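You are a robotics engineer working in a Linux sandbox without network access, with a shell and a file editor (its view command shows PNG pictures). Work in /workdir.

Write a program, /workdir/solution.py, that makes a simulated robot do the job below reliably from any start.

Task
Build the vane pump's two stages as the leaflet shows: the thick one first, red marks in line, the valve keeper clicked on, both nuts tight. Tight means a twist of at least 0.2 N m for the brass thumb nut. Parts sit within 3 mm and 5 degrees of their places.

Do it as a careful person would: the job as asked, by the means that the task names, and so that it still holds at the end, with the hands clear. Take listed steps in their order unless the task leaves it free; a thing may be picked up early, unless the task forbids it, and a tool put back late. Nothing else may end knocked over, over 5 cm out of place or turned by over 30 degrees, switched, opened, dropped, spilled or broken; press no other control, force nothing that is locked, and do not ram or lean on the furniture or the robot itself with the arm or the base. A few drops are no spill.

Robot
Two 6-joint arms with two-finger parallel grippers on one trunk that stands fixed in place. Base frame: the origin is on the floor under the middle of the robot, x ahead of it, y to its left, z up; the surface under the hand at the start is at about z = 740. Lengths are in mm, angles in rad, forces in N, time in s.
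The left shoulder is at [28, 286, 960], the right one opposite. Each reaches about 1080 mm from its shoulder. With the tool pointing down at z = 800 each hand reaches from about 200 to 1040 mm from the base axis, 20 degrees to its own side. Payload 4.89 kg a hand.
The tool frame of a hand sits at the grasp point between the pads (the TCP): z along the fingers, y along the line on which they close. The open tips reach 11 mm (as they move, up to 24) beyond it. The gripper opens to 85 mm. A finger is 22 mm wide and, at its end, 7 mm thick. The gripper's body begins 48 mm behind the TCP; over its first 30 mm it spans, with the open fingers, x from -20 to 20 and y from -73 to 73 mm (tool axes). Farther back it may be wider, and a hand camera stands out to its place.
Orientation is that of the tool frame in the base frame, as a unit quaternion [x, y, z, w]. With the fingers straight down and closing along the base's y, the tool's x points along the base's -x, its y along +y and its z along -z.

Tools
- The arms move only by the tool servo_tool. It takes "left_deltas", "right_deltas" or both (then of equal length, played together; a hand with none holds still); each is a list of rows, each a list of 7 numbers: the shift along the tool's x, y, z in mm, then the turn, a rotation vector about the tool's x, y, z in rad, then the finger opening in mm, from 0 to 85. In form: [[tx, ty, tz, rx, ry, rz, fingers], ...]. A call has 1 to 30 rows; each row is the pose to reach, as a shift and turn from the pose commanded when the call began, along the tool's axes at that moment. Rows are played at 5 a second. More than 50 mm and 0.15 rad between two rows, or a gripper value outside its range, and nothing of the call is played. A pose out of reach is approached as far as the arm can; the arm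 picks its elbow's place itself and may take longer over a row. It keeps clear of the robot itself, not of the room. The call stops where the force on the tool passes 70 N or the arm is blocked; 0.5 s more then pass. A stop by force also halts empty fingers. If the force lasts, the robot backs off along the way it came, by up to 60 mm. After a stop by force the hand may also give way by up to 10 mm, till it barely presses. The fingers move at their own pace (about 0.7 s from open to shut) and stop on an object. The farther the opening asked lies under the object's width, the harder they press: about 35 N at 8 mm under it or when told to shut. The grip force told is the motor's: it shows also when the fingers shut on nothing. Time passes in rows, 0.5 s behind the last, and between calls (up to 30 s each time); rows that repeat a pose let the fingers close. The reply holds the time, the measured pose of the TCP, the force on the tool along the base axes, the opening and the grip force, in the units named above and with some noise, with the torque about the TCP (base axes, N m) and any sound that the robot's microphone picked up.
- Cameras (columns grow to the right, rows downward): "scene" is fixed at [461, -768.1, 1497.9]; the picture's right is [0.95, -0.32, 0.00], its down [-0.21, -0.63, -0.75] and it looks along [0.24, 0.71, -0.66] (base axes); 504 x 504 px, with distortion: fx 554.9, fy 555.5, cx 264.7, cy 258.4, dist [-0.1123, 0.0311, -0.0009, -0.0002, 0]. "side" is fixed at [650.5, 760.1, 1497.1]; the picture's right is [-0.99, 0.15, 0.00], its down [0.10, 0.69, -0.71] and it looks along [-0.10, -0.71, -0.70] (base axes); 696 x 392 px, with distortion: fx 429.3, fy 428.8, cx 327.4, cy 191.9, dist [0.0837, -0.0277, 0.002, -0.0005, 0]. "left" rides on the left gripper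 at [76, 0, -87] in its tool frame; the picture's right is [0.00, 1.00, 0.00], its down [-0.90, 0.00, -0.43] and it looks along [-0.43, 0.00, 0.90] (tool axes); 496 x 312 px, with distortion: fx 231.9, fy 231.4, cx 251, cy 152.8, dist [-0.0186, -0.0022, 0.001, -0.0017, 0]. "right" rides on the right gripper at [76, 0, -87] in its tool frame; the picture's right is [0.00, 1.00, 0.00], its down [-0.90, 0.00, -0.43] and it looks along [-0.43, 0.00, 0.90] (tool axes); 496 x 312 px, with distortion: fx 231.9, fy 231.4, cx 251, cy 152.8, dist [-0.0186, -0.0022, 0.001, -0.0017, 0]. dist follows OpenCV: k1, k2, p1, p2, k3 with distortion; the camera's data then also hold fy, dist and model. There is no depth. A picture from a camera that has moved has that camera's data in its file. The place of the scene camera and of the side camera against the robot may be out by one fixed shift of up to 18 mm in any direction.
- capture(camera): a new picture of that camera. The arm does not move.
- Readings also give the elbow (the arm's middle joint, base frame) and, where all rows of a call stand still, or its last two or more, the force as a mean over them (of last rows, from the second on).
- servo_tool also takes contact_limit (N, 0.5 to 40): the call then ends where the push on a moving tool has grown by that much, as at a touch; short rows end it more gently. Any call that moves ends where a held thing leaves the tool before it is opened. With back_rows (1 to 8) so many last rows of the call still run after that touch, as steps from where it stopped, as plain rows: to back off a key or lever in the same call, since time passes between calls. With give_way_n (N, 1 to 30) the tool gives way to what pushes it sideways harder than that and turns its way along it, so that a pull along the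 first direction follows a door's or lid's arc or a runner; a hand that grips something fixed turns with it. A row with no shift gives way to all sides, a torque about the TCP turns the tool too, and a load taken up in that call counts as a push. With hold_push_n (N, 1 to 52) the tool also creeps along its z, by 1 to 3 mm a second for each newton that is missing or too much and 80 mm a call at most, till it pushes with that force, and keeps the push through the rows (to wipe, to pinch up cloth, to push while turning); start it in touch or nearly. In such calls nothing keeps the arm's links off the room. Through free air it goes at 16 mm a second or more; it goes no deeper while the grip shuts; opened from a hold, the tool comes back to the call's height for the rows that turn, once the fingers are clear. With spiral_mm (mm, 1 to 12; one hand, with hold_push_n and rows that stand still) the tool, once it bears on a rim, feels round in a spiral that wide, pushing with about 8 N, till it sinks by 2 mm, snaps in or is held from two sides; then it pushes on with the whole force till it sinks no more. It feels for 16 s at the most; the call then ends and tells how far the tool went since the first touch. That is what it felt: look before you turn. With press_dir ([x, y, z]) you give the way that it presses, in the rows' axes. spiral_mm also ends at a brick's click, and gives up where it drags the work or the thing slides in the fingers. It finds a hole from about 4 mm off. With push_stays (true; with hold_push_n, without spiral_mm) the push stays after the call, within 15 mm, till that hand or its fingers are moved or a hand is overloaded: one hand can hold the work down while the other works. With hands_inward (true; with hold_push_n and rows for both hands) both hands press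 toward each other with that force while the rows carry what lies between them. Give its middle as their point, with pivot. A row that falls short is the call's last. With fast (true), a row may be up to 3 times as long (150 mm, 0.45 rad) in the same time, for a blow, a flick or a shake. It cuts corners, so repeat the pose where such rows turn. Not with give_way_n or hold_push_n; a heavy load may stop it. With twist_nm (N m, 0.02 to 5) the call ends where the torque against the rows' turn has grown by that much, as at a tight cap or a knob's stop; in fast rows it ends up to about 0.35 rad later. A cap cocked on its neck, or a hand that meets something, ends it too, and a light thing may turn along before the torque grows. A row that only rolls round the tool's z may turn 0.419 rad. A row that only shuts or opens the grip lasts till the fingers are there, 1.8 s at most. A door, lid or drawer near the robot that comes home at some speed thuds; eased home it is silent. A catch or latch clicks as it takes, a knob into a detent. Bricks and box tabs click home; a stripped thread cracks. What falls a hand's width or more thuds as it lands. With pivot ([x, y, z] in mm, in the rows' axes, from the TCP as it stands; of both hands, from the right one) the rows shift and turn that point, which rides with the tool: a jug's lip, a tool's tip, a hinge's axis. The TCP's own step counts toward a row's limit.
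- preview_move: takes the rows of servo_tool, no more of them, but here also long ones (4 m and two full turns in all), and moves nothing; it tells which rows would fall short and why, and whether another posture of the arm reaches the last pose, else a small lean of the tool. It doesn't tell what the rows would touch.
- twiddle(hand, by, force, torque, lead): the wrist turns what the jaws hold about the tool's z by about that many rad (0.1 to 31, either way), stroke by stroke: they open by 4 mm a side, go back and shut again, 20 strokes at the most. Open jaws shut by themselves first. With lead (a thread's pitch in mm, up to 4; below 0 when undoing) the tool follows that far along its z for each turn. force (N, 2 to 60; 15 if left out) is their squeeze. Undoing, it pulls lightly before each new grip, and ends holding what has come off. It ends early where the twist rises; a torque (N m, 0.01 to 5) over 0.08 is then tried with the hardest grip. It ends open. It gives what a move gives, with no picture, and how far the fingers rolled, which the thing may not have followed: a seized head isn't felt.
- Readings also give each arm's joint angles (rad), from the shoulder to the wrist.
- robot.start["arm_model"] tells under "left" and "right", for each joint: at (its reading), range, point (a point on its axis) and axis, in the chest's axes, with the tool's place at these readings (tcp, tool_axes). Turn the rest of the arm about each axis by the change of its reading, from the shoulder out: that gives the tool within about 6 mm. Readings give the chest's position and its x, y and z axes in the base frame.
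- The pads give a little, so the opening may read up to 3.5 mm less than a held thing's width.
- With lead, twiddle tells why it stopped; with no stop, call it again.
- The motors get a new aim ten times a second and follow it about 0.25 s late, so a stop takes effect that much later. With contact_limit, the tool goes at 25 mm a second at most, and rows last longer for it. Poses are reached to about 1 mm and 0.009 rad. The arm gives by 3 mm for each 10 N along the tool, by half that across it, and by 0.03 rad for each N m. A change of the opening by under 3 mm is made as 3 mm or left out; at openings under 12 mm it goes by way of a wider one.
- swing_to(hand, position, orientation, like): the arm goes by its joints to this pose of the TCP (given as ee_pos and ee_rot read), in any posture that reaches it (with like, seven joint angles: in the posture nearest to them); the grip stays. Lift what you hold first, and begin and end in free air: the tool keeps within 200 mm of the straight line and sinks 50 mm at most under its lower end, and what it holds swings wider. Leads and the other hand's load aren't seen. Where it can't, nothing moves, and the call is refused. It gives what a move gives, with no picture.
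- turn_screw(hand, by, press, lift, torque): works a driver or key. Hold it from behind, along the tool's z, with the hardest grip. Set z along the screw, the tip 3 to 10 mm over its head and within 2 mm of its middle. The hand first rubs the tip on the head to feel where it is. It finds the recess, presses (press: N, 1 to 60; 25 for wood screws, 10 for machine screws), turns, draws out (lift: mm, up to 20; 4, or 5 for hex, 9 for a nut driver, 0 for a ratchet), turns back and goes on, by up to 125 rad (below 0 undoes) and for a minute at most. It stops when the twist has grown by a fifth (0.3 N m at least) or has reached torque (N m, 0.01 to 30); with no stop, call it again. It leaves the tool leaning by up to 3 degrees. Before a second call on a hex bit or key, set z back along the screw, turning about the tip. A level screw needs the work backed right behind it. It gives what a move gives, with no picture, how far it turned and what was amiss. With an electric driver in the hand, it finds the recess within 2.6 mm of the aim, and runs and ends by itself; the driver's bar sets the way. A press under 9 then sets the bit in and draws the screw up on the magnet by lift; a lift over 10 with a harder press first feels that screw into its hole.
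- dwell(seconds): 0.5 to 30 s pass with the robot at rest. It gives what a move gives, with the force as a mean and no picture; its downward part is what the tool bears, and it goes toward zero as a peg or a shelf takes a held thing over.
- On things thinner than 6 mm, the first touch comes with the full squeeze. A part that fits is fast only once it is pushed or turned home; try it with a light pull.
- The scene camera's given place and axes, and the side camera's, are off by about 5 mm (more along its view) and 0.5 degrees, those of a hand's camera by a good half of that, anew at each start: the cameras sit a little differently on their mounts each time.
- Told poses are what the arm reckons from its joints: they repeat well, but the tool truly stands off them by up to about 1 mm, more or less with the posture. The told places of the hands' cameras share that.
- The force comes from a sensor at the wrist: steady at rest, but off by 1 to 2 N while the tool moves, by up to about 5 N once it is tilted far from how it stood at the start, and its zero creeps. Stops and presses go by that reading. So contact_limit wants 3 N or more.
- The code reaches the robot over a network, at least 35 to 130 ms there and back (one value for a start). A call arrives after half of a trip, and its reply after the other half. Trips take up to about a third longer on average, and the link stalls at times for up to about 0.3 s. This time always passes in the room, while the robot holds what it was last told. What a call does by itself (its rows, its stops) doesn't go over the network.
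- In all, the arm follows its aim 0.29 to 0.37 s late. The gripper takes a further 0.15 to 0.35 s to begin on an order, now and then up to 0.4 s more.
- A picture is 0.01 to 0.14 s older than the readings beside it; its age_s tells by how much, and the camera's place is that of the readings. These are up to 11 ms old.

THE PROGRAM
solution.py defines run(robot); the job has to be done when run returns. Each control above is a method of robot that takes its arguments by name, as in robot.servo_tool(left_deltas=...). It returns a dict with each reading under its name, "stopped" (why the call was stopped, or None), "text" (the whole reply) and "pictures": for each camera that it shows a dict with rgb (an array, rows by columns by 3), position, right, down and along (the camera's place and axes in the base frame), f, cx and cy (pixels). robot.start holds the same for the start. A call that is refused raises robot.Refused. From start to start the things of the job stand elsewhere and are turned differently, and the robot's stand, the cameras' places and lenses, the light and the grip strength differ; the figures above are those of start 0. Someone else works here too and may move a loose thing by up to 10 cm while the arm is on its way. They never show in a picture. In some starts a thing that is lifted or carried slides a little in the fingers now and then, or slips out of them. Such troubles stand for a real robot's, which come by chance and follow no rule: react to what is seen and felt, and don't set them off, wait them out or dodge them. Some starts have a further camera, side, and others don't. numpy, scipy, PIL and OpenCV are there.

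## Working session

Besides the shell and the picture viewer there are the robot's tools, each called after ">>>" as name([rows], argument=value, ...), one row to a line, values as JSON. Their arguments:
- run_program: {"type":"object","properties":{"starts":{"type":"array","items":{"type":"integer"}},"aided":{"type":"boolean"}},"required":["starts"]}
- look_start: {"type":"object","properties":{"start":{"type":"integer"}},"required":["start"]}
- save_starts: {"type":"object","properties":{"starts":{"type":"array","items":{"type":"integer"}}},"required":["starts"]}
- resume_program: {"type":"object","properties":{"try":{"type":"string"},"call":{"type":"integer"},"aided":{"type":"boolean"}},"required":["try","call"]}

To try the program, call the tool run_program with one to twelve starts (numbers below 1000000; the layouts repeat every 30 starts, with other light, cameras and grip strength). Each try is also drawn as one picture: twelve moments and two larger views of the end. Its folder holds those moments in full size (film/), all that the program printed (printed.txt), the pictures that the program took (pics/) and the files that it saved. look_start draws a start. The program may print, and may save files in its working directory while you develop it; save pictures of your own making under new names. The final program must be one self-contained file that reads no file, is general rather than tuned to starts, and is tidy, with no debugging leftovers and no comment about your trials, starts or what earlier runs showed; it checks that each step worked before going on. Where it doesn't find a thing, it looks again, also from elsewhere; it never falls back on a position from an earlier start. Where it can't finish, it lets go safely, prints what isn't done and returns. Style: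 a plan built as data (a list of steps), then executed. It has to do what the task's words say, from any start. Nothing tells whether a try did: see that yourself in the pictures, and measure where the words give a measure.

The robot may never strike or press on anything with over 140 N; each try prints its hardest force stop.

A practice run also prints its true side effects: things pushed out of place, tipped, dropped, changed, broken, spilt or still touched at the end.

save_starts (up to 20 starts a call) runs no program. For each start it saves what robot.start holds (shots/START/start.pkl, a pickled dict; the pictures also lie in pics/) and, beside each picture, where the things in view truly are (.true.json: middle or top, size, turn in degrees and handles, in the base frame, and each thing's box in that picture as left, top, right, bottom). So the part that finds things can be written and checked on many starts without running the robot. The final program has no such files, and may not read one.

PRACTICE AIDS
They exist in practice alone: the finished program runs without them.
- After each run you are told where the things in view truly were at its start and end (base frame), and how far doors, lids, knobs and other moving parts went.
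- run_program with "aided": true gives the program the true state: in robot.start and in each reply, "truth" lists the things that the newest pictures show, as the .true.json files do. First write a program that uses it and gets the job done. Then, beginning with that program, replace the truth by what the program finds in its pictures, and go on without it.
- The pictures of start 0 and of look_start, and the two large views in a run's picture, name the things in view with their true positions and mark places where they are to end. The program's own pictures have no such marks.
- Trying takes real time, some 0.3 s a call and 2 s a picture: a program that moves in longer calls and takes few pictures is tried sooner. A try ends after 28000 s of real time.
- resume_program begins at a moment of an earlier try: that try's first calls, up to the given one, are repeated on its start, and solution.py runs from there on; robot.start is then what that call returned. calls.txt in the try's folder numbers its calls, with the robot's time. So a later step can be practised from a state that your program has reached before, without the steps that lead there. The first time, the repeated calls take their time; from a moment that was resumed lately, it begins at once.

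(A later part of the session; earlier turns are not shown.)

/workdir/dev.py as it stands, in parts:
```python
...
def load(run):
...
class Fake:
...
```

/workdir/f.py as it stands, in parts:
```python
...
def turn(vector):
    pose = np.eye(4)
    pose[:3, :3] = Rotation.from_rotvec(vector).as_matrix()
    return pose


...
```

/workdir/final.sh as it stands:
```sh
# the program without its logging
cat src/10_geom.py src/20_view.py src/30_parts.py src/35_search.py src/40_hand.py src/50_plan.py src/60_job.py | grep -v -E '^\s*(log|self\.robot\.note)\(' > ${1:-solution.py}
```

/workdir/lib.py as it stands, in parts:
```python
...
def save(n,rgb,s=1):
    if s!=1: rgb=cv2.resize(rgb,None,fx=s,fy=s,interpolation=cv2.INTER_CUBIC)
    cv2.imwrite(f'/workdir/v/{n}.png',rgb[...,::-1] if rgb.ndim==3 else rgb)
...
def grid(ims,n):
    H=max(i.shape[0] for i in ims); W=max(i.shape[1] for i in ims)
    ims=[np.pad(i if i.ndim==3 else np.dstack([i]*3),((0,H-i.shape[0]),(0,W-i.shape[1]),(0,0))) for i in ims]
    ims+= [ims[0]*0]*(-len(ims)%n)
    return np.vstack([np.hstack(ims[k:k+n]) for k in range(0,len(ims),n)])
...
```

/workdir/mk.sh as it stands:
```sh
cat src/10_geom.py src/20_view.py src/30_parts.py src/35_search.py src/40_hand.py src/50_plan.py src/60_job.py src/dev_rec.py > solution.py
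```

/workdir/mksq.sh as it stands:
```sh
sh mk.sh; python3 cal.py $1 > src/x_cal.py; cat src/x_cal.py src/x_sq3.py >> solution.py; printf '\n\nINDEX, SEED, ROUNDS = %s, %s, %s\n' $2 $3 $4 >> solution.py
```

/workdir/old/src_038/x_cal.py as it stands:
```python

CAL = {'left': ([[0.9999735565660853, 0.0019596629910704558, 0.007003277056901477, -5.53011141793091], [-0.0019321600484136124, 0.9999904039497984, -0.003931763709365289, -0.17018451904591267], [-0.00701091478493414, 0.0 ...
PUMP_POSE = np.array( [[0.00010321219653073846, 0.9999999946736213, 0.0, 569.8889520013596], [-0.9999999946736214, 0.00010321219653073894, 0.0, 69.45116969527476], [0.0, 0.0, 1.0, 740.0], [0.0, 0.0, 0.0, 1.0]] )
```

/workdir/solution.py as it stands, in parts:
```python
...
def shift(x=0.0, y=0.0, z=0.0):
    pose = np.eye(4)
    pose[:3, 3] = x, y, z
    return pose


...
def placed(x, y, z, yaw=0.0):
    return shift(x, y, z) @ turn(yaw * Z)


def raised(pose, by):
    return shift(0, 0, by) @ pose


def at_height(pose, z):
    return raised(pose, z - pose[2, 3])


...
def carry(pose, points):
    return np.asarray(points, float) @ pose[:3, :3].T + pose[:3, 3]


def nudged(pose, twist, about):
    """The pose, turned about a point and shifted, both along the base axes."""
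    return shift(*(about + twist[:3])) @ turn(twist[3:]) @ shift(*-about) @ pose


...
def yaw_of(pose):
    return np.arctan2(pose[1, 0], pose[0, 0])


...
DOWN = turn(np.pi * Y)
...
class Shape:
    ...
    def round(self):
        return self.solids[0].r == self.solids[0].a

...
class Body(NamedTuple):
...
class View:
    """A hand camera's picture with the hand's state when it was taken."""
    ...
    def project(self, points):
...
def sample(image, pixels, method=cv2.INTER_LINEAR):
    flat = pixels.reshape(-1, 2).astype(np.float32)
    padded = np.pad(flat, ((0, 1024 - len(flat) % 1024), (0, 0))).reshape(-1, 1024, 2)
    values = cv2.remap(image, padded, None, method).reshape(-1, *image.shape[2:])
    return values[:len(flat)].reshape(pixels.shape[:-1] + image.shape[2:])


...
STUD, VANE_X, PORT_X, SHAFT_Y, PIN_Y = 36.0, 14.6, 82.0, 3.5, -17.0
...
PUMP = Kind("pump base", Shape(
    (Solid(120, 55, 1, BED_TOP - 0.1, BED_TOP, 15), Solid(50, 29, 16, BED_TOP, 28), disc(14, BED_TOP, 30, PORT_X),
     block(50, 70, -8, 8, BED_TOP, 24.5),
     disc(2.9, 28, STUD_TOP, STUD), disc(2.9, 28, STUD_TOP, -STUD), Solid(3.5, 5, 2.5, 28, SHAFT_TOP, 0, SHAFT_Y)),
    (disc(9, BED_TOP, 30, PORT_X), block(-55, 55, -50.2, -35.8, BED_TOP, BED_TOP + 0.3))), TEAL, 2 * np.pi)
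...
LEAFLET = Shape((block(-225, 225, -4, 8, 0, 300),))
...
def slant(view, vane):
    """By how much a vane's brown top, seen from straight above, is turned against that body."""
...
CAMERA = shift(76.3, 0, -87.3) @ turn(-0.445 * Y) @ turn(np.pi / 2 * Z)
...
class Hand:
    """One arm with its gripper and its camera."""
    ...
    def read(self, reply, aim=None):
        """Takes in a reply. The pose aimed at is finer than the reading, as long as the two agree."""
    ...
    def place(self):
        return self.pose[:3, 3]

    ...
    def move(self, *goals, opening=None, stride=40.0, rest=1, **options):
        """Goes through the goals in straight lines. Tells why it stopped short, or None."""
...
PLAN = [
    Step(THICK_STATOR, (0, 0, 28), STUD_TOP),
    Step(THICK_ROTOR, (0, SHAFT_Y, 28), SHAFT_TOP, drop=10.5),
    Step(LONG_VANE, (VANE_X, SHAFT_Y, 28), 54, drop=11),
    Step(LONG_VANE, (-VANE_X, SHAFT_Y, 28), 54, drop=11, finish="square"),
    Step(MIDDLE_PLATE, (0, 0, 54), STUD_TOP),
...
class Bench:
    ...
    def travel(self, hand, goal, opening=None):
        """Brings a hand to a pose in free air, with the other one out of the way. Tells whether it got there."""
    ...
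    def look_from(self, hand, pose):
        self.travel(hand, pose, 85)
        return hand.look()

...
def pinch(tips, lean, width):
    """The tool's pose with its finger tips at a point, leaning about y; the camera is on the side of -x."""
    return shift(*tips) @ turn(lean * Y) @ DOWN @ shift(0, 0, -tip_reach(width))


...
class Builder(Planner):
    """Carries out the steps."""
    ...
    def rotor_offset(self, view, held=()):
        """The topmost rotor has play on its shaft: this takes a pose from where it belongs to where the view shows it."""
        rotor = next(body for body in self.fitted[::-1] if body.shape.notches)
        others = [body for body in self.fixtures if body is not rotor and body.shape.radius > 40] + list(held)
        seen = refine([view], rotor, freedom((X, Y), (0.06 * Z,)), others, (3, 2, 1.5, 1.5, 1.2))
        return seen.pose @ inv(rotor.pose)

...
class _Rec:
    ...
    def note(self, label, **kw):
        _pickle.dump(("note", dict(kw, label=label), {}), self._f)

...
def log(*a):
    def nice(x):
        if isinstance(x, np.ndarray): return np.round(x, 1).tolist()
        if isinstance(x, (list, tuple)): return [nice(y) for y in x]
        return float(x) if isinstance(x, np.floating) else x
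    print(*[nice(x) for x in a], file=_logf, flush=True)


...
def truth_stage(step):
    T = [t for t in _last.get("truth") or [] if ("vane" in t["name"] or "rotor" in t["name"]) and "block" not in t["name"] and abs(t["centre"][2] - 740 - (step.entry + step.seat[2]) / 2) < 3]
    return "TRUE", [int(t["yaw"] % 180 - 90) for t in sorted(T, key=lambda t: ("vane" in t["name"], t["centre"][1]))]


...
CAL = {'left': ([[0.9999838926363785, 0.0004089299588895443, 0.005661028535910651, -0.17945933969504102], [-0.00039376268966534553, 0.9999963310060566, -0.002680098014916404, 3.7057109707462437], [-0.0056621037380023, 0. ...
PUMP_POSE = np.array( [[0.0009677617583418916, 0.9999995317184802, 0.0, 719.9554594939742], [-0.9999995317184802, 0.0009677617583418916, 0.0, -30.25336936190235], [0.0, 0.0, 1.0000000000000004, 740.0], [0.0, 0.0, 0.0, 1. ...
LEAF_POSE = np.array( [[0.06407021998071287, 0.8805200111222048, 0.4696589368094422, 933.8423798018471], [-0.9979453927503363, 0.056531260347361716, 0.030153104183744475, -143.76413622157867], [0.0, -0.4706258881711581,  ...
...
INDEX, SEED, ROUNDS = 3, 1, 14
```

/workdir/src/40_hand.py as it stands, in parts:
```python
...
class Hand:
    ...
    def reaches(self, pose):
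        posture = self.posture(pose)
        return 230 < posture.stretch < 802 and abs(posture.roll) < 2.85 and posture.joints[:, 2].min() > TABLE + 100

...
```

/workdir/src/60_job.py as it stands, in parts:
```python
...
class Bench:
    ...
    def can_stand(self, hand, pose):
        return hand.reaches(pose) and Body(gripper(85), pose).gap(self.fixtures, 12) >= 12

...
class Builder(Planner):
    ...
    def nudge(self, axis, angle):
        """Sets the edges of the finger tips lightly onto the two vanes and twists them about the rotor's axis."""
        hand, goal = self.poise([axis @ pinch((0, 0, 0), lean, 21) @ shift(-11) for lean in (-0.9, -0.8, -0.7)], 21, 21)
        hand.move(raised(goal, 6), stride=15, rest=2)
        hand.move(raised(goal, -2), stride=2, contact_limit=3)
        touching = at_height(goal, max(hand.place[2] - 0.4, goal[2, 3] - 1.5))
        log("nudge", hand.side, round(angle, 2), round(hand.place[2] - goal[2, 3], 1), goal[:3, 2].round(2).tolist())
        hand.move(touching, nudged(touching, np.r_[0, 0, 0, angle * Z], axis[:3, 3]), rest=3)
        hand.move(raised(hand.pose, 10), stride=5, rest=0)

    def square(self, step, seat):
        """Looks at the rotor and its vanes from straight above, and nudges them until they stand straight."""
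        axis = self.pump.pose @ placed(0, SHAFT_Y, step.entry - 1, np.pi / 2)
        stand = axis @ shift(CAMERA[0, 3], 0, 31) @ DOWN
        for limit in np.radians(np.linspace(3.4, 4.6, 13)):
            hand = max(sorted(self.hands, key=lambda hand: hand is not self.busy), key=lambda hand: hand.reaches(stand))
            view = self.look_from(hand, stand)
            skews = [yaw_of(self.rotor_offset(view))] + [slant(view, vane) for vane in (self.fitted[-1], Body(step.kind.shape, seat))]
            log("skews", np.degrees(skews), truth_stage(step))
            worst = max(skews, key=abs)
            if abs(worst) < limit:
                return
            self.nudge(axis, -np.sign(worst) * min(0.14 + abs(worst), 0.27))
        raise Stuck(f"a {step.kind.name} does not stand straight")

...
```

```bash
cd /workdir; cat > src/x_sq4.py <<'E'


def run(robot):
    robot = _Rec(robot)
    b = Builder(robot)
    b.pump, b.leaflet = Body(PUMP.shape, PUMP_POSE), Body(LEAFLET, LEAF_POSE)
    for h in b.hands:
        h.mount, h.frame = map(np.array, CAL[h.side]); h.read(robot.start)
    hand = b.busy = min(b.hands, key=lambda h: norm(h.place[:2] - PUMP_POSE[:2, 3]))
    b.fitted = [Body(s.kind.shape, PUMP_POSE @ shift(*s.seat)) for s in PLAN[:INDEX]]
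    step = PLAN[INDEX]
    axis = b.pump.pose @ placed(0, SHAFT_Y, step.entry - 1, np.pi / 2)
    rng = np.random.default_rng(SEED)
    def state():
        robot.note("top", top=step.entry, height=118)
        view = b.look_from(hand, axis @ shift(CAMERA[0, 3], 0, 31) @ DOWN)
        return np.degrees([yaw_of(b.rotor_offset(view))] + [slant(view, vane) for vane in (b.fitted[-1], Body(step.kind.shape, PUMP_POSE @ shift(*step.seat)))])
    now = state()
    for n in range(ROUNDS):
        lean = rng.choice([-0.9, -0.7])
        goal = axis @ pinch((0, 0, 0), lean, 21) @ shift(-11)
        b.travel(hand, raised(goal, 6), 21)
        hand.move(raised(goal, -4), stride=2, contact_limit=3)
        z = hand.place[2] - goal[2, 3]
        press = rng.choice([0.8, 1.4, 2.2])
        angle = -np.sign(now[0]) * rng.uniform(0.05, 0.2)
        base = at_height(goal, hand.place[2] - press)
        hand.move(base, nudged(base, np.r_[0, 0, 0, angle * Z], axis[:3, 3]), rest=3)
        force = hand.force
        hand.move(raised(hand.pose, 10), stride=5, rest=0)
        new = state()
        log("N", lean, press, round(np.degrees(angle), 1), round(z, 1), now, new, force, truth_stage(step)[1])
        now = new
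E
sed -i 's/x_sq3.py/${5:-x_sq3}.py/' mksq.sh; sh mksq.sh 028_start47 3 1 70 x_sq4; tail -1 solution.py
```

```text
INDEX, SEED, ROUNDS = 3, 1, 70
```

>>> resume_program(try="028_start47", call=173, aided=true)

```text
start 47: the program ran to its end; ended at 1425 s after 562 calls; force stops 0; side effects: none; picture: runs/040_start47/film.png
truly, at the start (base frame, mm): thick stator middle [900.0, 259.0, 753.0], turned 59.0 degrees; thick rotor middle [852.0, 35.0, 753.0], turned -22.0 degrees; long vane middle [570.0, -267.0, 761.0], turned -66.0 degrees; long vane middle [587.0, -304.0, 761.0], turned -66.0 degrees; thin stator middle [609.0, 22.0, 749.0], turned 13.0 degrees; thin rotor middle [516.0, 225.0, 749.0], turned -7.0 degrees; short vane middle [868.0, -66.0, 749.0], turned 51.0 degrees; short vane middle [550.0, -66.0, 749.0], turned -29.0 degrees; black middle plate middle [739.0, 188.0, 745.0], turned 7.0 degrees; silver end plate middle [620.0, 315.0, 755.0], turned 150.0 degrees; exhaust valve middle [709.0, -242.0, 745.0], turned 138.0 degrees; inlet strainer middle [598.0, -183.0, 755.0], turned -115.0 degrees; blue oil baffle middle [805.0, -278.0, 756.0], turned -106.0 degrees; spacer sleeve middle [713.0, 119.0, 753.0], turned -10.0 degrees; spacer sleeve middle [860.0, -149.0, 753.0], turned -178.0 degrees; valve keeper middle [621.0, -48.0, 746.0], turned -64.0 degrees
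truly, at the end (base frame, mm): thick stator middle [721.0, -30.0, 781.0], turned -90.0 degrees; thick rotor middle [723.0, -30.0, 781.0], turned -90.0 degrees; long vane middle [724.0, -45.0, 781.0], turned 90.0 degrees; long vane middle [723.0, -16.0, 781.0], turned 90.0 degrees; thin stator middle [609.0, 22.0, 749.0], turned 13.0 degrees; thin rotor middle [516.0, 225.0, 749.0], turned -7.0 degrees; short vane middle [868.0, -66.0, 749.0], turned 51.0 degrees; short vane middle [550.0, -66.0, 749.0], turned -29.0 degrees; black middle plate middle [739.0, 188.0, 745.0], turned 7.0 degrees; silver end plate middle [620.0, 315.0, 755.0], turned 150.0 degrees; exhaust valve middle [709.0, -242.0, 745.0], turned 138.0 degrees; inlet strainer middle [598.0, -183.0, 755.0], turned -115.0 degrees; blue oil baffle middle [805.0, -278.0, 756.0], turned -106.0 degrees; spacer sleeve middle [713.0, 119.0, 753.0], turned -10.0 degrees; spacer sleeve middle [860.0, -149.0, 753.0], turned -178.0 degrees; valve keeper middle [621.0, -48.0, 746.0], turned -64.0 degrees
```

```bash
cd /workdir; cat > t56.py <<'E'
import sys,re,ast,numpy as np
R=[]
for r in sys.argv[1:]:
  for l in open(f'runs/{r}/log.txt'):
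    if l.startswith('N '):
        a=l.split()[1:5]; L=[ast.literal_eval(x) for x in re.findall(r'\[[^\]]*\]',l)]
        R.append((*map(float,a),*L))
for lean,press,ang,z,now,new,f,t in sorted(R,key=lambda r:(r[0],r[1],abs(r[2]))):
    s=np.sign(ang); print(lean,press,'%4.1f z %.1f'%(abs(ang),z),'F %.0f'%f[2],'from',(s*np.array(now)).round().astype(int),'moved',(s*(np.array(new)-now)).round().astype(int),'+' if s>0 else '-')
E
python3 t56.py 040_start47
```

```text
-0.9 0.8  3.5 z -0.6 F 2 from [ 0  1 -1] moved [1 0 1] +
-0.9 0.8  3.6 z -0.4 F 2 from [-2  1  2] moved [2 0 0] +
-0.9 0.8  4.6 z -0.6 F 3 from [ 0 -2  0] moved [0 1 1] -
-0.9 0.8  5.6 z -0.4 F 2 from [ 0  0 -1] moved [1 1 3] +
-0.9 0.8  6.5 z -0.4 F 1 from [-1  0  1] moved [ 1  0 -1] -
-0.9 0.8  6.8 z -0.3 F 2 from [-1  2  0] moved [3 0 0] -
-0.9 0.8  7.4 z -0.4 F 2 from [-1  0 -1] moved [2 1 0] -
-0.9 0.8  8.4 z -0.4 F 2 from [-3 -1 -2] moved [2 2 0] +
-0.9 0.8  9.9 z -0.4 F 2 from [-1 -3  1] moved [2 3 0] -
-0.9 0.8 11.0 z -0.3 F 1 from [-2  0  0] moved [3 0 0] +
-0.9 1.4  3.9 z -0.6 F 3 from [-4 -2  0] moved [ 1 -1  0] +
-0.9 1.4  5.0 z -0.3 F 2 from [-4 -4 -4] moved [2 1 2] -
-0.9 1.4  5.1 z -0.5 F 2 from [-1 -3 -1] moved [0 0 0] -
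-0.9 1.4  5.2 z -0.5 F 2 from [-2 -1 -1] moved [ 2 -1  1] -
-0.9 1.4  5.6 z -0.3 F 2 from [ 0 -2  0] moved [0 1 2] -
-0.9 1.4  6.0 z -0.5 F 2 from [-1  1 -2] moved [1 1 2] +
-0.9 1.4  6.5 z -0.4 F 2 from [ 0  0 -1] moved [1 0 1] +
-0.9 1.4  6.8 z -0.4 F 2 from [0 0 0] moved [2 0 1] -
-0.9 1.4  9.5 z -0.5 F 2 from [-3 -3  0] moved [2 0 0] +
-0.9 1.4 10.1 z -0.6 F 2 from [-1  0 -1] moved [3 2 1] +
-0.9 1.4 10.2 z -0.2 F 1 from [0 0 1] moved [2 3 0] +
-0.9 1.4 10.7 z -0.3 F 1 from [-1 -2 -1] moved [2 3 2] +
-0.9 1.4 11.0 z -0.6 F 1 from [-3  0 -2] moved [5 0 3] -
-0.9 1.4 11.3 z -0.6 F 2 from [0 0 0] moved [2 2 1] -
-0.9 2.2  4.0 z -0.5 F 3 from [-1  0 -1] moved [1 0 0] +
-0.9 2.2  4.4 z -0.4 F 4 from [ 0 -1  2] moved [1 0 0] -
-0.9 2.2  5.3 z -0.3 F 3 from [-2  0  1] moved [ 2  1 -1] +
-0.9 2.2  5.3 z -0.4 F 3 from [-1 -1  0] moved [4 3 2] -
-0.9 2.2  5.8 z -0.3 F 4 from [-3 -2 -1] moved [4 2 1] +
-0.9 2.2  6.4 z -0.5 F 2 from [-1  0  0] moved [2 1 1] +
-0.9 2.2  6.5 z -0.4 F 3 from [0 2 3] moved [2 1 0] +
-0.9 2.2  7.2 z -0.4 F 2 from [-1 -4 -2] moved [4 5 3] -
-0.9 2.2  9.4 z -0.5 F 2 from [-2 -1  1] moved [4 2 2] -
-0.9 2.2  9.5 z -0.4 F 3 from [-3 -2 -2] moved [5 3 1] +
-0.9 2.2  9.6 z -0.4 F 2 from [-1  0 -1] moved [3 2 2] +
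-0.9 2.2 10.3 z -0.3 F 2 from [ 0  0 -2] moved [3 3 1] -
-0.9 2.2 10.8 z -0.5 F 2 from [-1 -2 -2] moved [3 1 1] -
-0.7 0.8  2.9 z -0.5 F 2 from [-1  0 -1] moved [2 0 2] -
-0.7 0.8  5.1 z -0.5 F 2 from [0 1 0] moved [ 2 -1 -1] -
-0.7 0.8  6.3 z -0.5 F 2 from [-2 -2  0] moved [2 1 0] +
-0.7 0.8  6.5 z -0.4 F 3 from [0 2 0] moved [ 1 -1  2] +
-0.7 0.8  7.0 z -0.6 F 2 from [-3 -3 -2] moved [ 3  1 -1] -
-0.7 0.8  7.8 z -0.7 F 3 from [-1 -2 -2] moved [4 3 4] -
-0.7 0.8  8.3 z -0.4 F 2 from [-1 -1 -2] moved [2 1 4] -
-0.7 0.8  9.4 z -0.4 F 4 from [ 0 -1  0] moved [2 1 1] -
-0.7 0.8  9.6 z -0.3 F 2 from [-2  0 -2] moved [ 3 -1  2] +
-0.7 0.8  9.8 z -0.5 F 3 from [-2 -2 -1] moved [ 4  1 -1] -
-0.7 0.8 11.2 z -0.4 F 3 from [ 0 -2  0] moved [5 4 0] -
-0.7 1.4  2.9 z -0.3 F 3 from [ 0  2 -2] moved [0 1 1] +
-0.7 1.4  3.1 z -0.3 F 2 from [-2 -1 -1] moved [1 0 1] -
-0.7 1.4  3.1 z -0.4 F 2 from [-2 -3 -2] moved [2 1 0] -
-0.7 1.4  3.4 z -0.4 F 2 from [-1 -1  1] moved [1 1 0] +
-0.7 1.4  4.6 z -0.5 F 3 from [-1  0  0] moved [ 2 -1  2] -
-0.7 1.4  6.6 z -0.2 F 3 from [-1 -2  0] moved [1 1 0] -
-0.7 1.4  9.1 z -0.5 F 3 from [-2  0 -1] moved [3 2 1] +
-0.7 1.4  9.1 z -0.4 F 2 from [-1  0 -2] moved [2 2 1] +
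-0.7 1.4  9.3 z -0.5 F 2 from [-3 -1 -1] moved [4 3 0] +
-0.7 1.4 10.8 z -0.5 F 3 from [-2 -1 -2] moved [4 2 2] +
-0.7 2.2  3.4 z -0.5 F 4 from [-1 -2  0] moved [0 0 1] -
-0.7 2.2  4.3 z -0.5 F 4 from [-1 -2  1] moved [ 0  0 -1] -
-0.7 2.2  4.7 z -0.6 F 4 from [-2 -3 -2] moved [1 1 2] -
-0.7 2.2  5.0 z -0.4 F 4 from [-1  1 -2] moved [0 0 0] +
-0.7 2.2  6.0 z -0.6 F 4 from [-2 -2  0] moved [3 1 2] -
-0.7 2.2  6.9 z -0.4 F 4 from [-3 -2  1] moved [3 2 0] +
-0.7 2.2  7.2 z -0.6 F 4 from [-2 -1  1] moved [ 2  0 -2] -
-0.7 2.2  7.5 z -0.5 F 3 from [-1 -1  0] moved [3 2 2] -
-0.7 2.2  8.3 z -0.4 F 4 from [ 0 -1  0] moved [4 4 1] -
-0.7 2.2  9.1 z -0.5 F 4 from [-2 -2 -1] moved [4 3 2] +
-0.7 2.2 10.5 z -0.5 F 5 from [-2  1  1] moved [6 3 3] +
-0.7 2.2 11.1 z -0.4 F 4 from [ 0  1 -2] moved [4 2 4] +
```

```bash
cd /workdir; python3 - <<'E'
def sub(f,a,b):
    s=open(f).read(); assert s.count(a)==1,(f,a,s.count(a)); open(f,'w').write(s.replace(a,b))
J='src/60_job.py'
sub(J,'''        hand.move(raised(goal, -2), stride=2, contact_limit=3)
        touching = at_height(goal, max(hand.place[2] - 0.4, goal[2, 3] - 1.5))
''','''        hand.move(raised(goal, -4), stride=2, contact_limit=3)
        touching = at_height(goal, max(hand.place[2] - 2, goal[2, 3] - 4))
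''')
sub(J,'-np.sign(worst) * min(0.14 + abs(worst), 0.27)','np.clip(-2.2 * worst, -0.19, 0.19)')
E
sh mksq.sh 028_start47 3 2 20
```

```text
(no output)
```

>>> resume_program(try="028_start47", call=173, aided=true)

```text
start 47: the program ran to its end; ended at 1127 s after 398 calls; force stops 0; side effects: none; picture: runs/041_start47/film.png
truly, at the start (base frame, mm): thick stator middle [900.0, 259.0, 753.0], turned 59.0 degrees; thick rotor middle [852.0, 35.0, 753.0], turned -22.0 degrees; long vane middle [570.0, -267.0, 761.0], turned -66.0 degrees; long vane middle [587.0, -304.0, 761.0], turned -66.0 degrees; thin stator middle [609.0, 22.0, 749.0], turned 13.0 degrees; thin rotor middle [516.0, 225.0, 749.0], turned -7.0 degrees; short vane middle [868.0, -66.0, 749.0], turned 51.0 degrees; short vane middle [550.0, -66.0, 749.0], turned -29.0 degrees; black middle plate middle [739.0, 188.0, 745.0], turned 7.0 degrees; silver end plate middle [620.0, 315.0, 755.0], turned 150.0 degrees; exhaust valve middle [709.0, -242.0, 745.0], turned 138.0 degrees; inlet strainer middle [598.0, -183.0, 755.0], turned -115.0 degrees; blue oil baffle middle [805.0, -278.0, 756.0], turned -106.0 degrees; spacer sleeve middle [713.0, 119.0, 753.0], turned -10.0 degrees; spacer sleeve middle [860.0, -149.0, 753.0], turned -178.0 degrees; valve keeper middle [621.0, -48.0, 746.0], turned -64.0 degrees
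truly, at the end (base frame, mm): thick stator middle [721.0, -30.0, 781.0], turned -90.0 degrees; thick rotor middle [723.0, -30.0, 781.0], turned -87.0 degrees; long vane middle [724.0, -45.0, 781.0], turned 91.0 degrees; long vane middle [722.0, -15.0, 781.0], turned 86.0 degrees; thin stator middle [609.0, 22.0, 749.0], turned 13.0 degrees; thin rotor middle [516.0, 225.0, 749.0], turned -7.0 degrees; short vane middle [868.0, -66.0, 749.0], turned 51.0 degrees; short vane middle [550.0, -66.0, 749.0], turned -29.0 degrees; black middle plate middle [739.0, 188.0, 745.0], turned 7.0 degrees; silver end plate middle [620.0, 315.0, 755.0], turned 150.0 degrees; exhaust valve middle [709.0, -242.0, 745.0], turned 138.0 degrees; inlet strainer middle [598.0, -183.0, 755.0], turned -115.0 degrees; blue oil baffle middle [805.0, -278.0, 756.0], turned -106.0 degrees; spacer sleeve middle [713.0, 119.0, 753.0], turned -10.0 degrees; spacer sleeve middle [860.0, -149.0, 753.0], turned -178.0 degrees; valve keeper middle [621.0, -48.0, 746.0], turned -64.0 degrees
```

```bash
cd /workdir; cat > sq.sh <<'E'
awk '/^== round/{printf "\n"} /^skews/{sub(/skews /,""); sub(/ \[.TRUE., /,"T"); gsub(/, /,","); printf "%s ", $0} /^nudge/{printf "(%s) ", $3} /STUCK/{printf "STUCK"} END{print ""}' runs/$1/log.txt
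E
sh sq.sh 041_start47
```

```text
[2.5,0.5,2.4]T[3,1,2]] 
[-6.1,-5.8,-5.9]T[-6,-7,-6]] (0.19) [3.3,1.5,-2.3]T[4,2,-3]] 
[5.7,6.6,3.7]T[6,7,4]] (-0.19) [-4.2,1.3,-2.5]T[-4,2,-2]] (0.16) [1.0,0.9,0.6]T[1,1,1]] 
[1.2,-0.8,1.6]T[1,-1,3]] 
[2.3,1.0,2.7]T[3,0,4]] 
[-6.5,-7.4,-6.1]T[-6,-8,-7]] (0.19) [2.0,-1.5,-2.2]T[2,-1,-4]] 
[6.1,1.7,4.9]T[6,1,7]] (-0.19) [-4.3,-1.9,-2.1]T[-4,-3,-2]] (0.16) [1.4,-0.2,-0.5]T[2,1,1]] 
[6.2,4.4,7.1]T[6,4,8]] (-0.19) [-2.4,-0.6,1.6]T[-2,-1,2]] 
[-6.1,-5.8,-4.0]T[-6,-7,-4]] (0.19) [2.0,-0.8,-0.0]T[2,-1,1]] 
[-6.2,-6.2,-2.7]T[-6,-7,-2]] (0.19) [2.7,0.7,2.4]T[3,1,3]] 
[6.1,1.5,6.9]T[6,1,9]] (-0.19) [-3.7,-1.3,-1.8]T[-4,-2,-1]] (0.14) [0.5,0.1,0.3]T[1,1,1]] 
[6.1,7.9,7.4]T[7,7,9]] (-0.19) [-3.7,1.9,-1.9]T[-4,2,-2]] (0.14) [-0.2,2.8,-0.8]T[1,3,1]] 
[-6.3,-8.9,-7.0]T[-6,-9,-8]] (0.19) [1.7,0.7,-3.5]T[2,0,-4]] (0.14) [3.3,2.2,1.2]T[3,2,2]] 
[6.1,2.9,5.3]T[6,2,7]] (-0.19) [-3.2,0.8,-0.4]T[-3,0,-1]] 
[-0.9,-4.1,-2.0]T[-1,-4,-1]] (0.16) [2.3,1.5,0.9]T[3,3,2]] 
[-5.0,-5.4,-7.7]T[-5,-7,-6]] (0.19) [3.7,2.5,-2.5]T[4,3,-3]] (-0.14) [0.7,1.8,-0.2]T[1,1,-2]] 
[-6.5,-6.6,-6.2]T[-7,-7,-7]] (0.19) [-2.7,-6.2,-5.0]T[-3,-7,-5]] (0.19) [2.0,-2.8,-0.6]T[2,-3,-1]] 
[-6.3,-6.1,-2.4]T[-6,-7,-2]] (0.19) [3.7,2.4,-0.4]T[4,2,0]] (-0.14) [0.2,1.5,0.3]T[0,0,0]] 
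[6.0,6.3,3.3]T[6,7,3]] (-0.19) [-2.9,1.3,0.7]T[-3,1,0]] 
[-6.2,-6.6,-7.3]T[-6,-8,-8]] (0.19) [3.0,1.5,-3.4]T[3,1,-4]] 
```

```bash
cd /workdir; sh mk.sh; cat > t52.py <<'E'
import sys,numpy as np, solution as S, cv2, runpy
from dev import *
def tops(run,top=None):
    M=runpy.run_path(f'runs/{run}/solution.py'); R=load(run); H={s:S.Hand(Fake(R[0][2]),s) for s in('left','right')}
    for h in H.values(): h.mount,h.frame=map(np.array,M['CAL'][h.side]); h.opening=85
    note=dict(top=top,height=118); out=[]
    for n,kw,r in R[1:]:
        if n=='note': note=kw
        elif n=='capture':
            v=S.View(H[kw['camera']],r['pictures'][kw['camera']]); v.note=note; top=note['top']
            T=[t for t in r['truth'] if abs(t['centre'][2]-740-(top-9-4*(top<60)))<2.5 and 'stator' not in t['name']]
            v.true=[int(t['yaw']%180-90) for t in sorted(T,key=lambda t:t['centre'][1])]; v.pump=M['PUMP_POSE']; out.append(v)
    return [v for v in out if v.note['height']==118]
E
python3 - <<'E'
import t52, numpy as np, cv2, solution as S
from dev import *
V=t52.tops('041_start47',54)
ims=[]
for v in V[:18:1]:
    top=v.note['top']
    axis=v.pump@S.placed(0,3.5,top-1,0)
    g=np.dstack(np.mgrid[-10:10:0.1,-28:28:0.1]); pts=S.carry(axis,np.dstack([g[...,1],g[...,0],0*g[...,0]]))
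    im=S.sample(v.rgb.astype(np.float32),v.project(pts),cv2.INTER_CUBIC).clip(0,255).astype(np.uint8).copy()
    cv2.putText(im,f"{v.note['height']} {v.true}",(2,12),0,.45,(255,255,0),1); ims.append(im)
save('film',grid(ims,3))
E
```

```text
(no output)
```

View /workdir/v/film.png

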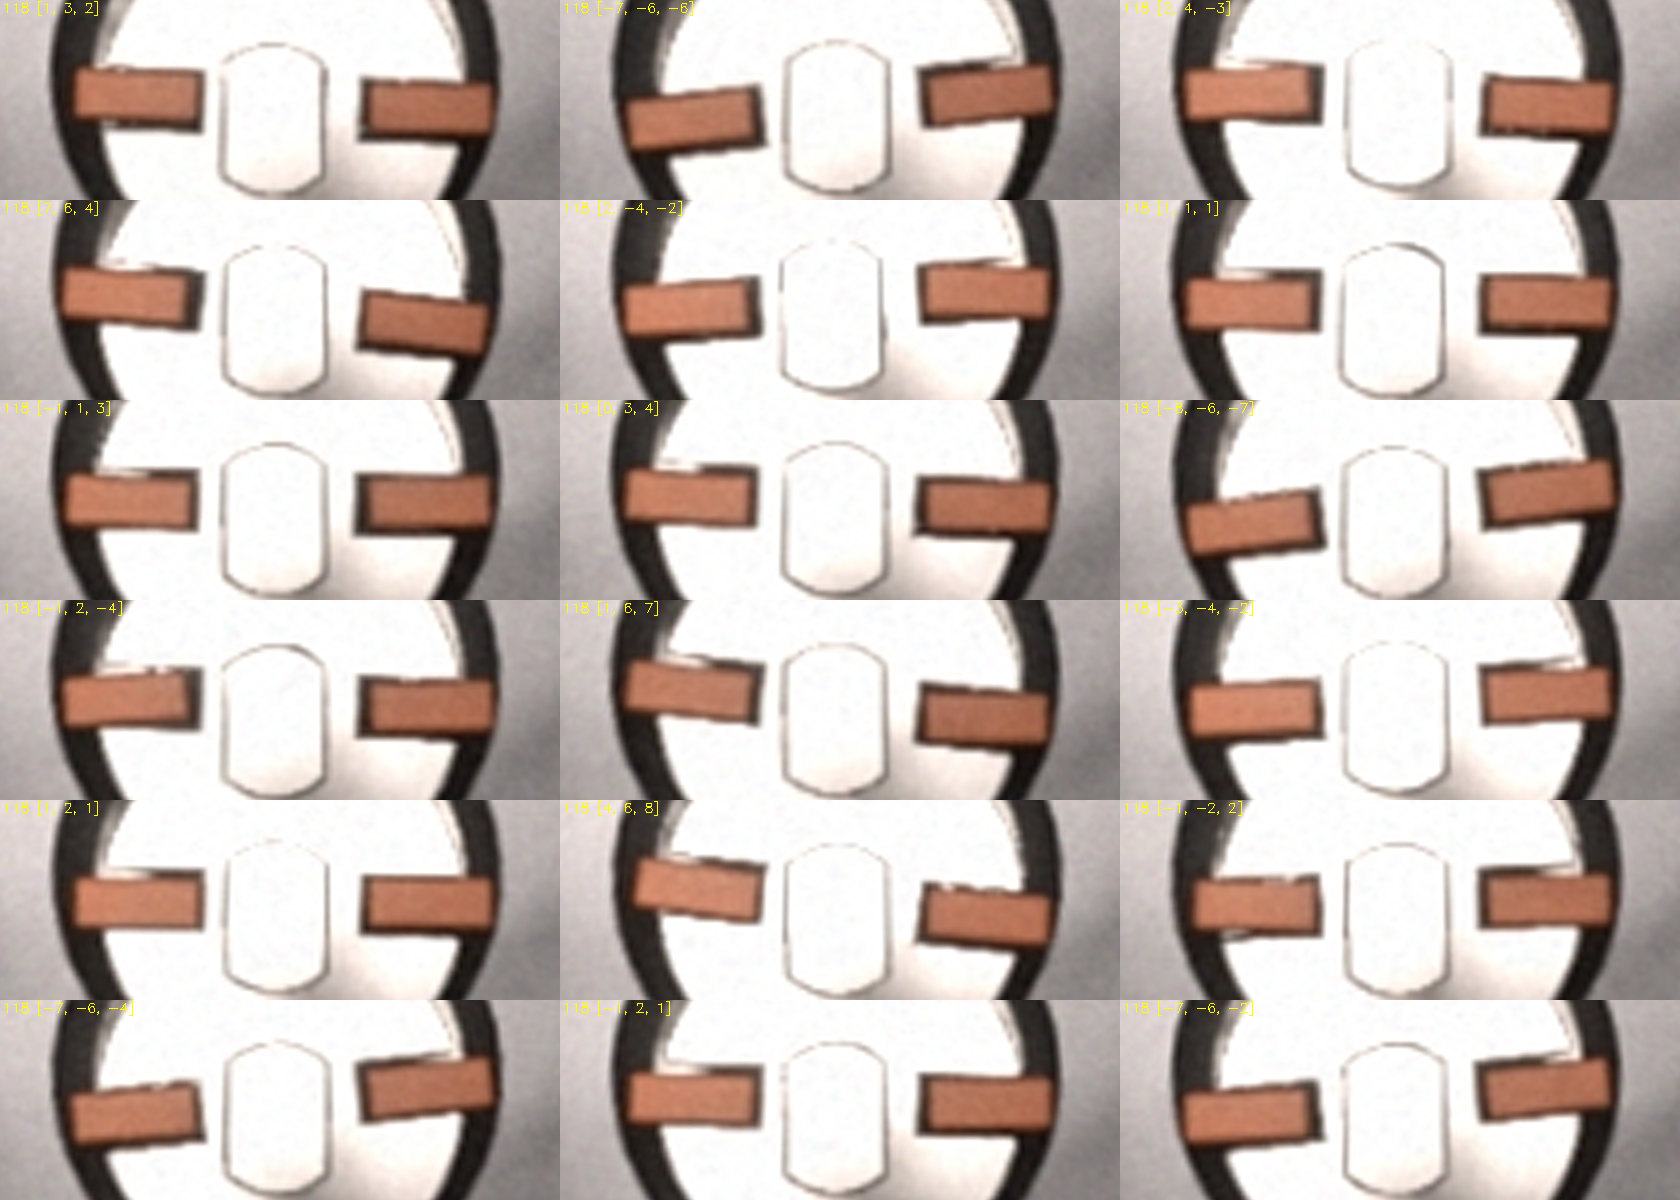

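```bash
cd /workdir; python3 - <<'E'
def sub(f,a,b):
    s=open(f).read(); assert s.count(a)==1,(f,a,s.count(a)); open(f,'w').write(s.replace(a,b))
J='src/60_job.py'
sub(J,'np.clip(-2.2 * worst, -0.19, 0.19)','np.clip(-2 * worst, -0.16, 0.16)')
sub(J,'''        stand = axis @ shift(CAMERA[0, 3], 0, 31) @ DOWN
''','''        stands = [axis @ turn(yaw * Z) @ shift(CAMERA[0, 3], 0, 31) @ DOWN for yaw in (0.3, -0.3, 0.7, -0.7)]
''')
sub(J,'''            hand = max(sorted(self.hands, key=lambda hand: hand is not self.busy), key=lambda hand: hand.reaches(stand))
            view = self.look_from(hand, stand)
''','''            hands = sorted(self.hands, key=lambda hand: hand is not self.busy)
            view = self.look_from(*max(itertools.product(hands, stands), key=lambda stand: self.can_stand(*stand)))
''')
E
sh mksq.sh 028_start47 3 3 16
```

```text
(no output)
```

>>> resume_program(try="028_start47", call=173, aided=true)

```text
start 47: the program ran to its end; ended at 1000 s after 326 calls; force stops 0; side effects: none; picture: runs/042_start47/film.png
truly, at the start (base frame, mm): thick stator middle [900.0, 259.0, 753.0], turned 59.0 degrees; thick rotor middle [852.0, 35.0, 753.0], turned -22.0 degrees; long vane middle [570.0, -267.0, 761.0], turned -66.0 degrees; long vane middle [587.0, -304.0, 761.0], turned -66.0 degrees; thin stator middle [609.0, 22.0, 749.0], turned 13.0 degrees; thin rotor middle [516.0, 225.0, 749.0], turned -7.0 degrees; short vane middle [868.0, -66.0, 749.0], turned 51.0 degrees; short vane middle [550.0, -66.0, 749.0], turned -29.0 degrees; black middle plate middle [739.0, 188.0, 745.0], turned 7.0 degrees; silver end plate middle [620.0, 315.0, 755.0], turned 150.0 degrees; exhaust valve middle [709.0, -242.0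, 745.0], turned 138.0 degrees; inlet strainer middle [598.0, -183.0, 755.0], turned -115.0 degrees; blue oil baffle middle [805.0, -278.0, 756.0], turned -106.0 degrees; spacer sleeve middle [713.0, 119.0, 753.0], turned -10.0 degrees; spacer sleeve middle [860.0, -149.0, 753.0], turned -178.0 degrees; valve keeper middle [621.0, -48.0, 746.0], turned -64.0 degrees
truly, at the end (base frame, mm): thick stator middle [721.0, -30.0, 781.0], turned -90.0 degrees; thick rotor middle [723.0, -30.0, 781.0], turned -87.0 degrees; long vane middle [724.0, -45.0, 781.0], turned 89.0 degrees; long vane middle [723.0, -14.0, 781.0], turned 93.0 degrees; thin stator middle [609.0, 22.0, 749.0], turned 13.0 degrees; thin rotor middle [516.0, 225.0, 749.0], turned -7.0 degrees; short vane middle [868.0, -66.0, 749.0], turned 51.0 degrees; short vane middle [550.0, -66.0, 749.0], turned -29.0 degrees; black middle plate middle [739.0, 188.0, 745.0], turned 7.0 degrees; silver end plate middle [620.0, 315.0, 755.0], turned 150.0 degrees; exhaust valve middle [709.0, -242.0, 745.0], turned 138.0 degrees; inlet strainer middle [598.0, -183.0, 755.0], turned -115.0 degrees; blue oil baffle middle [805.0, -278.0, 756.0], turned -106.0 degrees; spacer sleeve middle [713.0, 119.0, 753.0], turned -10.0 degrees; spacer sleeve middle [860.0, -149.0, 753.0], turned -178.0 degrees; valve keeper middle [621.0, -48.0, 746.0], turned -64.0 degrees
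```

```bash
cd /workdir; sh sq.sh 042_start47; sh mksq.sh 028_start46 8 3 16
```

```text
[2.4,0.1,2.4]T[3,1,2]] 
[-6.2,-6.8,-6.4]T[-7,-8,-7]] (0.16) [1.4,-0.1,-3.5]T[2,0,-4]] (0.12) [3.1,3.8,1.7]T[3,4,2]] (-0.13) [-1.8,0.1,-0.7]T[-2,-2,-2]] 
[6.1,3.8,8.7]T[6,4,9]] (-0.16) [-1.1,3.0,1.6]T[-1,2,1]] 
[-6.1,-6.7,-8.7]T[-6,-8,-8]] (0.16) [-0.6,-4.9,-5.6]T[0,-5,-6]] (0.16) [1.6,0.7,1.5]T[2,1,2]] 
[-6.2,-6.1,-1.6]T[-6,-7,-1]] (0.16) [-0.5,-2.8,-1.8]T[0,-1,-1]] 
[-4.3,-5.9,-2.7]T[-5,-6,-4]] (0.16) [1.2,0.9,0.4]T[1,1,1]] 
[6.1,4.3,6.0]T[7,5,7]] (-0.16) [0.5,1.6,3.4]T[0,0,2]] 
[6.2,7.4,6.3]T[6,7,8]] (-0.16) [0.3,2.3,5.5]T[0,0,5]] (-0.16) [-1.6,-0.0,3.4]T[-2,-2,4]] 
[6.3,8.7,9.5]T[7,8,10]] (-0.16) [-0.7,4.8,3.6]T[-1,5,4]] (-0.16) [-5.1,-2.9,-4.5]T[-5,-4,-4]] (0.16) [0.5,-1.1,-1.2]T[1,0,-1]] 
[-0.4,-1.1,-2.1]T[0,-2,-1]] 
[6.0,2.0,7.0]T[6,1,8]] (-0.16) [-0.1,0.8,0.6]T[0,0,1]] 
[-0.9,0.2,3.8]T[-1,-1,2]] (-0.13) [-2.1,-2.1,0.3]T[-2,-4,-1]] 
[-6.1,-6.3,-2.3]T[-6,-8,-2]] (0.16) [0.4,-0.6,-1.3]T[1,-1,0]] 
[-5.6,-6.7,-7.4]T[-6,-7,-7]] (0.16) [0.5,0.4,-5.1]T[1,0,-5]] (0.16) [2.0,1.5,-2.4]T[2,2,-3]] 
[-6.2,-6.3,-6.7]T[-6,-7,-7]] (0.16) [-0.5,-2.2,-4.8]T[0,-2,-5]] (0.16) [1.3,1.2,0.5]T[2,2,1]] 
[2.6,-0.0,2.5]T[3,-1,3]] 
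```

>>> resume_program(try="028_start46", call=292, aided=true)

```text
start 46: the program ran to its end; ended at 1212 s after 326 calls; force stops 0; side effects: none; picture: runs/043_start46/film.png
truly, at the start (base frame, mm): thick stator middle [865.0, 372.0, 753.0], turned 45.0 degrees; thick rotor middle [751.0, 417.0, 753.0], turned 7.0 degrees; long vane middle [550.0, -136.0, 761.0], turned -90.0 degrees; long vane middle [549.0, -176.0, 761.0], turned -90.0 degrees; thin stator middle [683.0, 326.0, 749.0], turned 38.0 degrees; thin rotor middle [514.0, 265.0, 749.0], turned 134.0 degrees; short vane middle [574.0, -322.0, 749.0], turned 49.0 degrees; short vane middle [554.0, 70.0, 749.0], turned -91.0 degrees; black middle plate middle [529.0, 166.0, 745.0], turned 19.0 degrees; silver end plate middle [518.0, 354.0, 755.0], turned -11.0 degrees; exhaust valve middle [767.0, 99.0, 745.0], turned -144.0 degrees; inlet strainer middle [700.0, -99.0, 755.0], turned 121.0 degrees; blue oil baffle middle [675.0, -197.0, 756.0], turned -128.0 degrees; spacer sleeve middle [494.0, -101.0, 753.0], turned -120.0 degrees; spacer sleeve middle [501.0, 20.0, 753.0], turned 99.0 degrees; valve keeper middle [775.0, -44.0, 746.0], turned 157.0 degrees
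truly, at the end (base frame, mm): thick stator middle [670.0, 69.0, 781.0], turned -90.0 degrees; thick rotor middle [673.0, 70.0, 781.0], turned -89.0 degrees; long vane middle [673.0, 84.0, 781.0], turned 93.0 degrees; long vane middle [674.0, 56.0, 781.0], turned 94.0 degrees; thin stator middle [671.0, 70.0, 813.0], turned -90.0 degrees; thin rotor middle [674.0, 70.0, 813.0], turned 88.0 degrees; short vane middle [674.0, 55.0, 813.0], turned 88.0 degrees; short vane middle [674.0, 85.0, 813.0], turned -89.0 degrees; black middle plate middle [670.0, 70.0, 799.0], turned -90.0 degrees; silver end plate middle [518.0, 354.0, 755.0], turned -11.0 degrees; exhaust valve middle [767.0, 99.0, 745.0], turned -144.0 degrees; inlet strainer middle [700.0, -99.0, 755.0], turned 121.0 degrees; blue oil baffle middle [675.0, -197.0, 756.0], turned -128.0 degrees; spacer sleeve middle [494.0, -101.0, 753.0], turned -120.0 degrees; spacer sleeve middle [501.0, 20.0, 753.0], turned 99.0 degrees; valve keeper middle [775.0, -44.0, 746.0], turned 157.0 degrees
```

```bash
cd /workdir; sh sq.sh 043_start46
```

```text
[-0.4,-1.6,0.1]T[0,-2,0]] 
[-6.2,-7.4,-6.3]T[-6,-8,-7]] (0.16) [0.4,-0.1,-0.7]T[0,0,-1]] 
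[3.9,-1.3,4.2]T[4,-1,4]] (-0.15) [0.2,0.0,0.5]T[0,-1,0]] 
[-6.2,-7.1,-8.8]T[-6,-8,-8]] (0.16) [0.8,0.6,-3.6]T[1,1,-4]] (0.13) [2.3,3.7,-0.6]T[3,4,0]] (-0.13) [-1.4,-1.3,-0.8]T[-2,-2,-2]] 
[-5.8,-7.3,-6.5]T[-6,-7,-7]] (0.16) [1.0,1.0,-4.1]T[1,1,-4]] (0.14) [2.9,5.3,2.1]T[3,5,2]] (-0.16) [-3.1,-3.2,-1.2]T[-3,-4,-2]] 
[-5.9,-5.8,-5.9]T[-6,-6,-6]] (0.16) [0.7,1.4,-3.4]T[1,1,-4]] 
[6.0,1.9,7.7]T[6,1,9]] (-0.16) [0.4,1.8,0.7]T[0,1,0]] 
[5.5,5.3,4.9]T[6,6,5]] (-0.16) [-2.0,3.0,-0.4]T[-2,3,-1]] 
[3.8,1.5,4.0]T[4,1,4]] (-0.14) [-1.7,-4.1,1.3]T[-2,-5,1]] (0.14) [1.8,1.0,1.2]T[2,1,2]] 
[3.0,-0.4,7.8]T[3,-1,8]] (-0.16) [-1.5,-2.9,1.5]T[-2,-4,1]] 
[4.3,5.0,2.9]T[5,5,2]] (-0.16) [-0.9,1.1,1.6]T[-1,0,0]] 
[-6.0,-7.3,-7.7]T[-6,-8,-8]] (0.16) [-0.9,-0.8,-5.3]T[-1,-1,-5]] (0.16) [0.4,0.6,-0.6]T[1,1,1]] 
[-6.1,-7.1,-7.0]T[-6,-8,-7]] (0.16) [-1.0,-1.0,-1.6]T[-1,-1,-1]] 
[-6.0,-7.7,-7.6]T[-6,-8,-8]] (0.16) [-0.9,-1.0,-1.4]T[-1,-1,-1]] 
[-6.0,-6.2,-5.3]T[-6,-7,-6]] (0.16) [0.5,-0.4,-2.4]T[0,0,-3]] 
[2.0,1.1,4.3]T[2,2,4]] (-0.15) [-1.8,-1.1,1.0]T[-2,-2,1]] 
```

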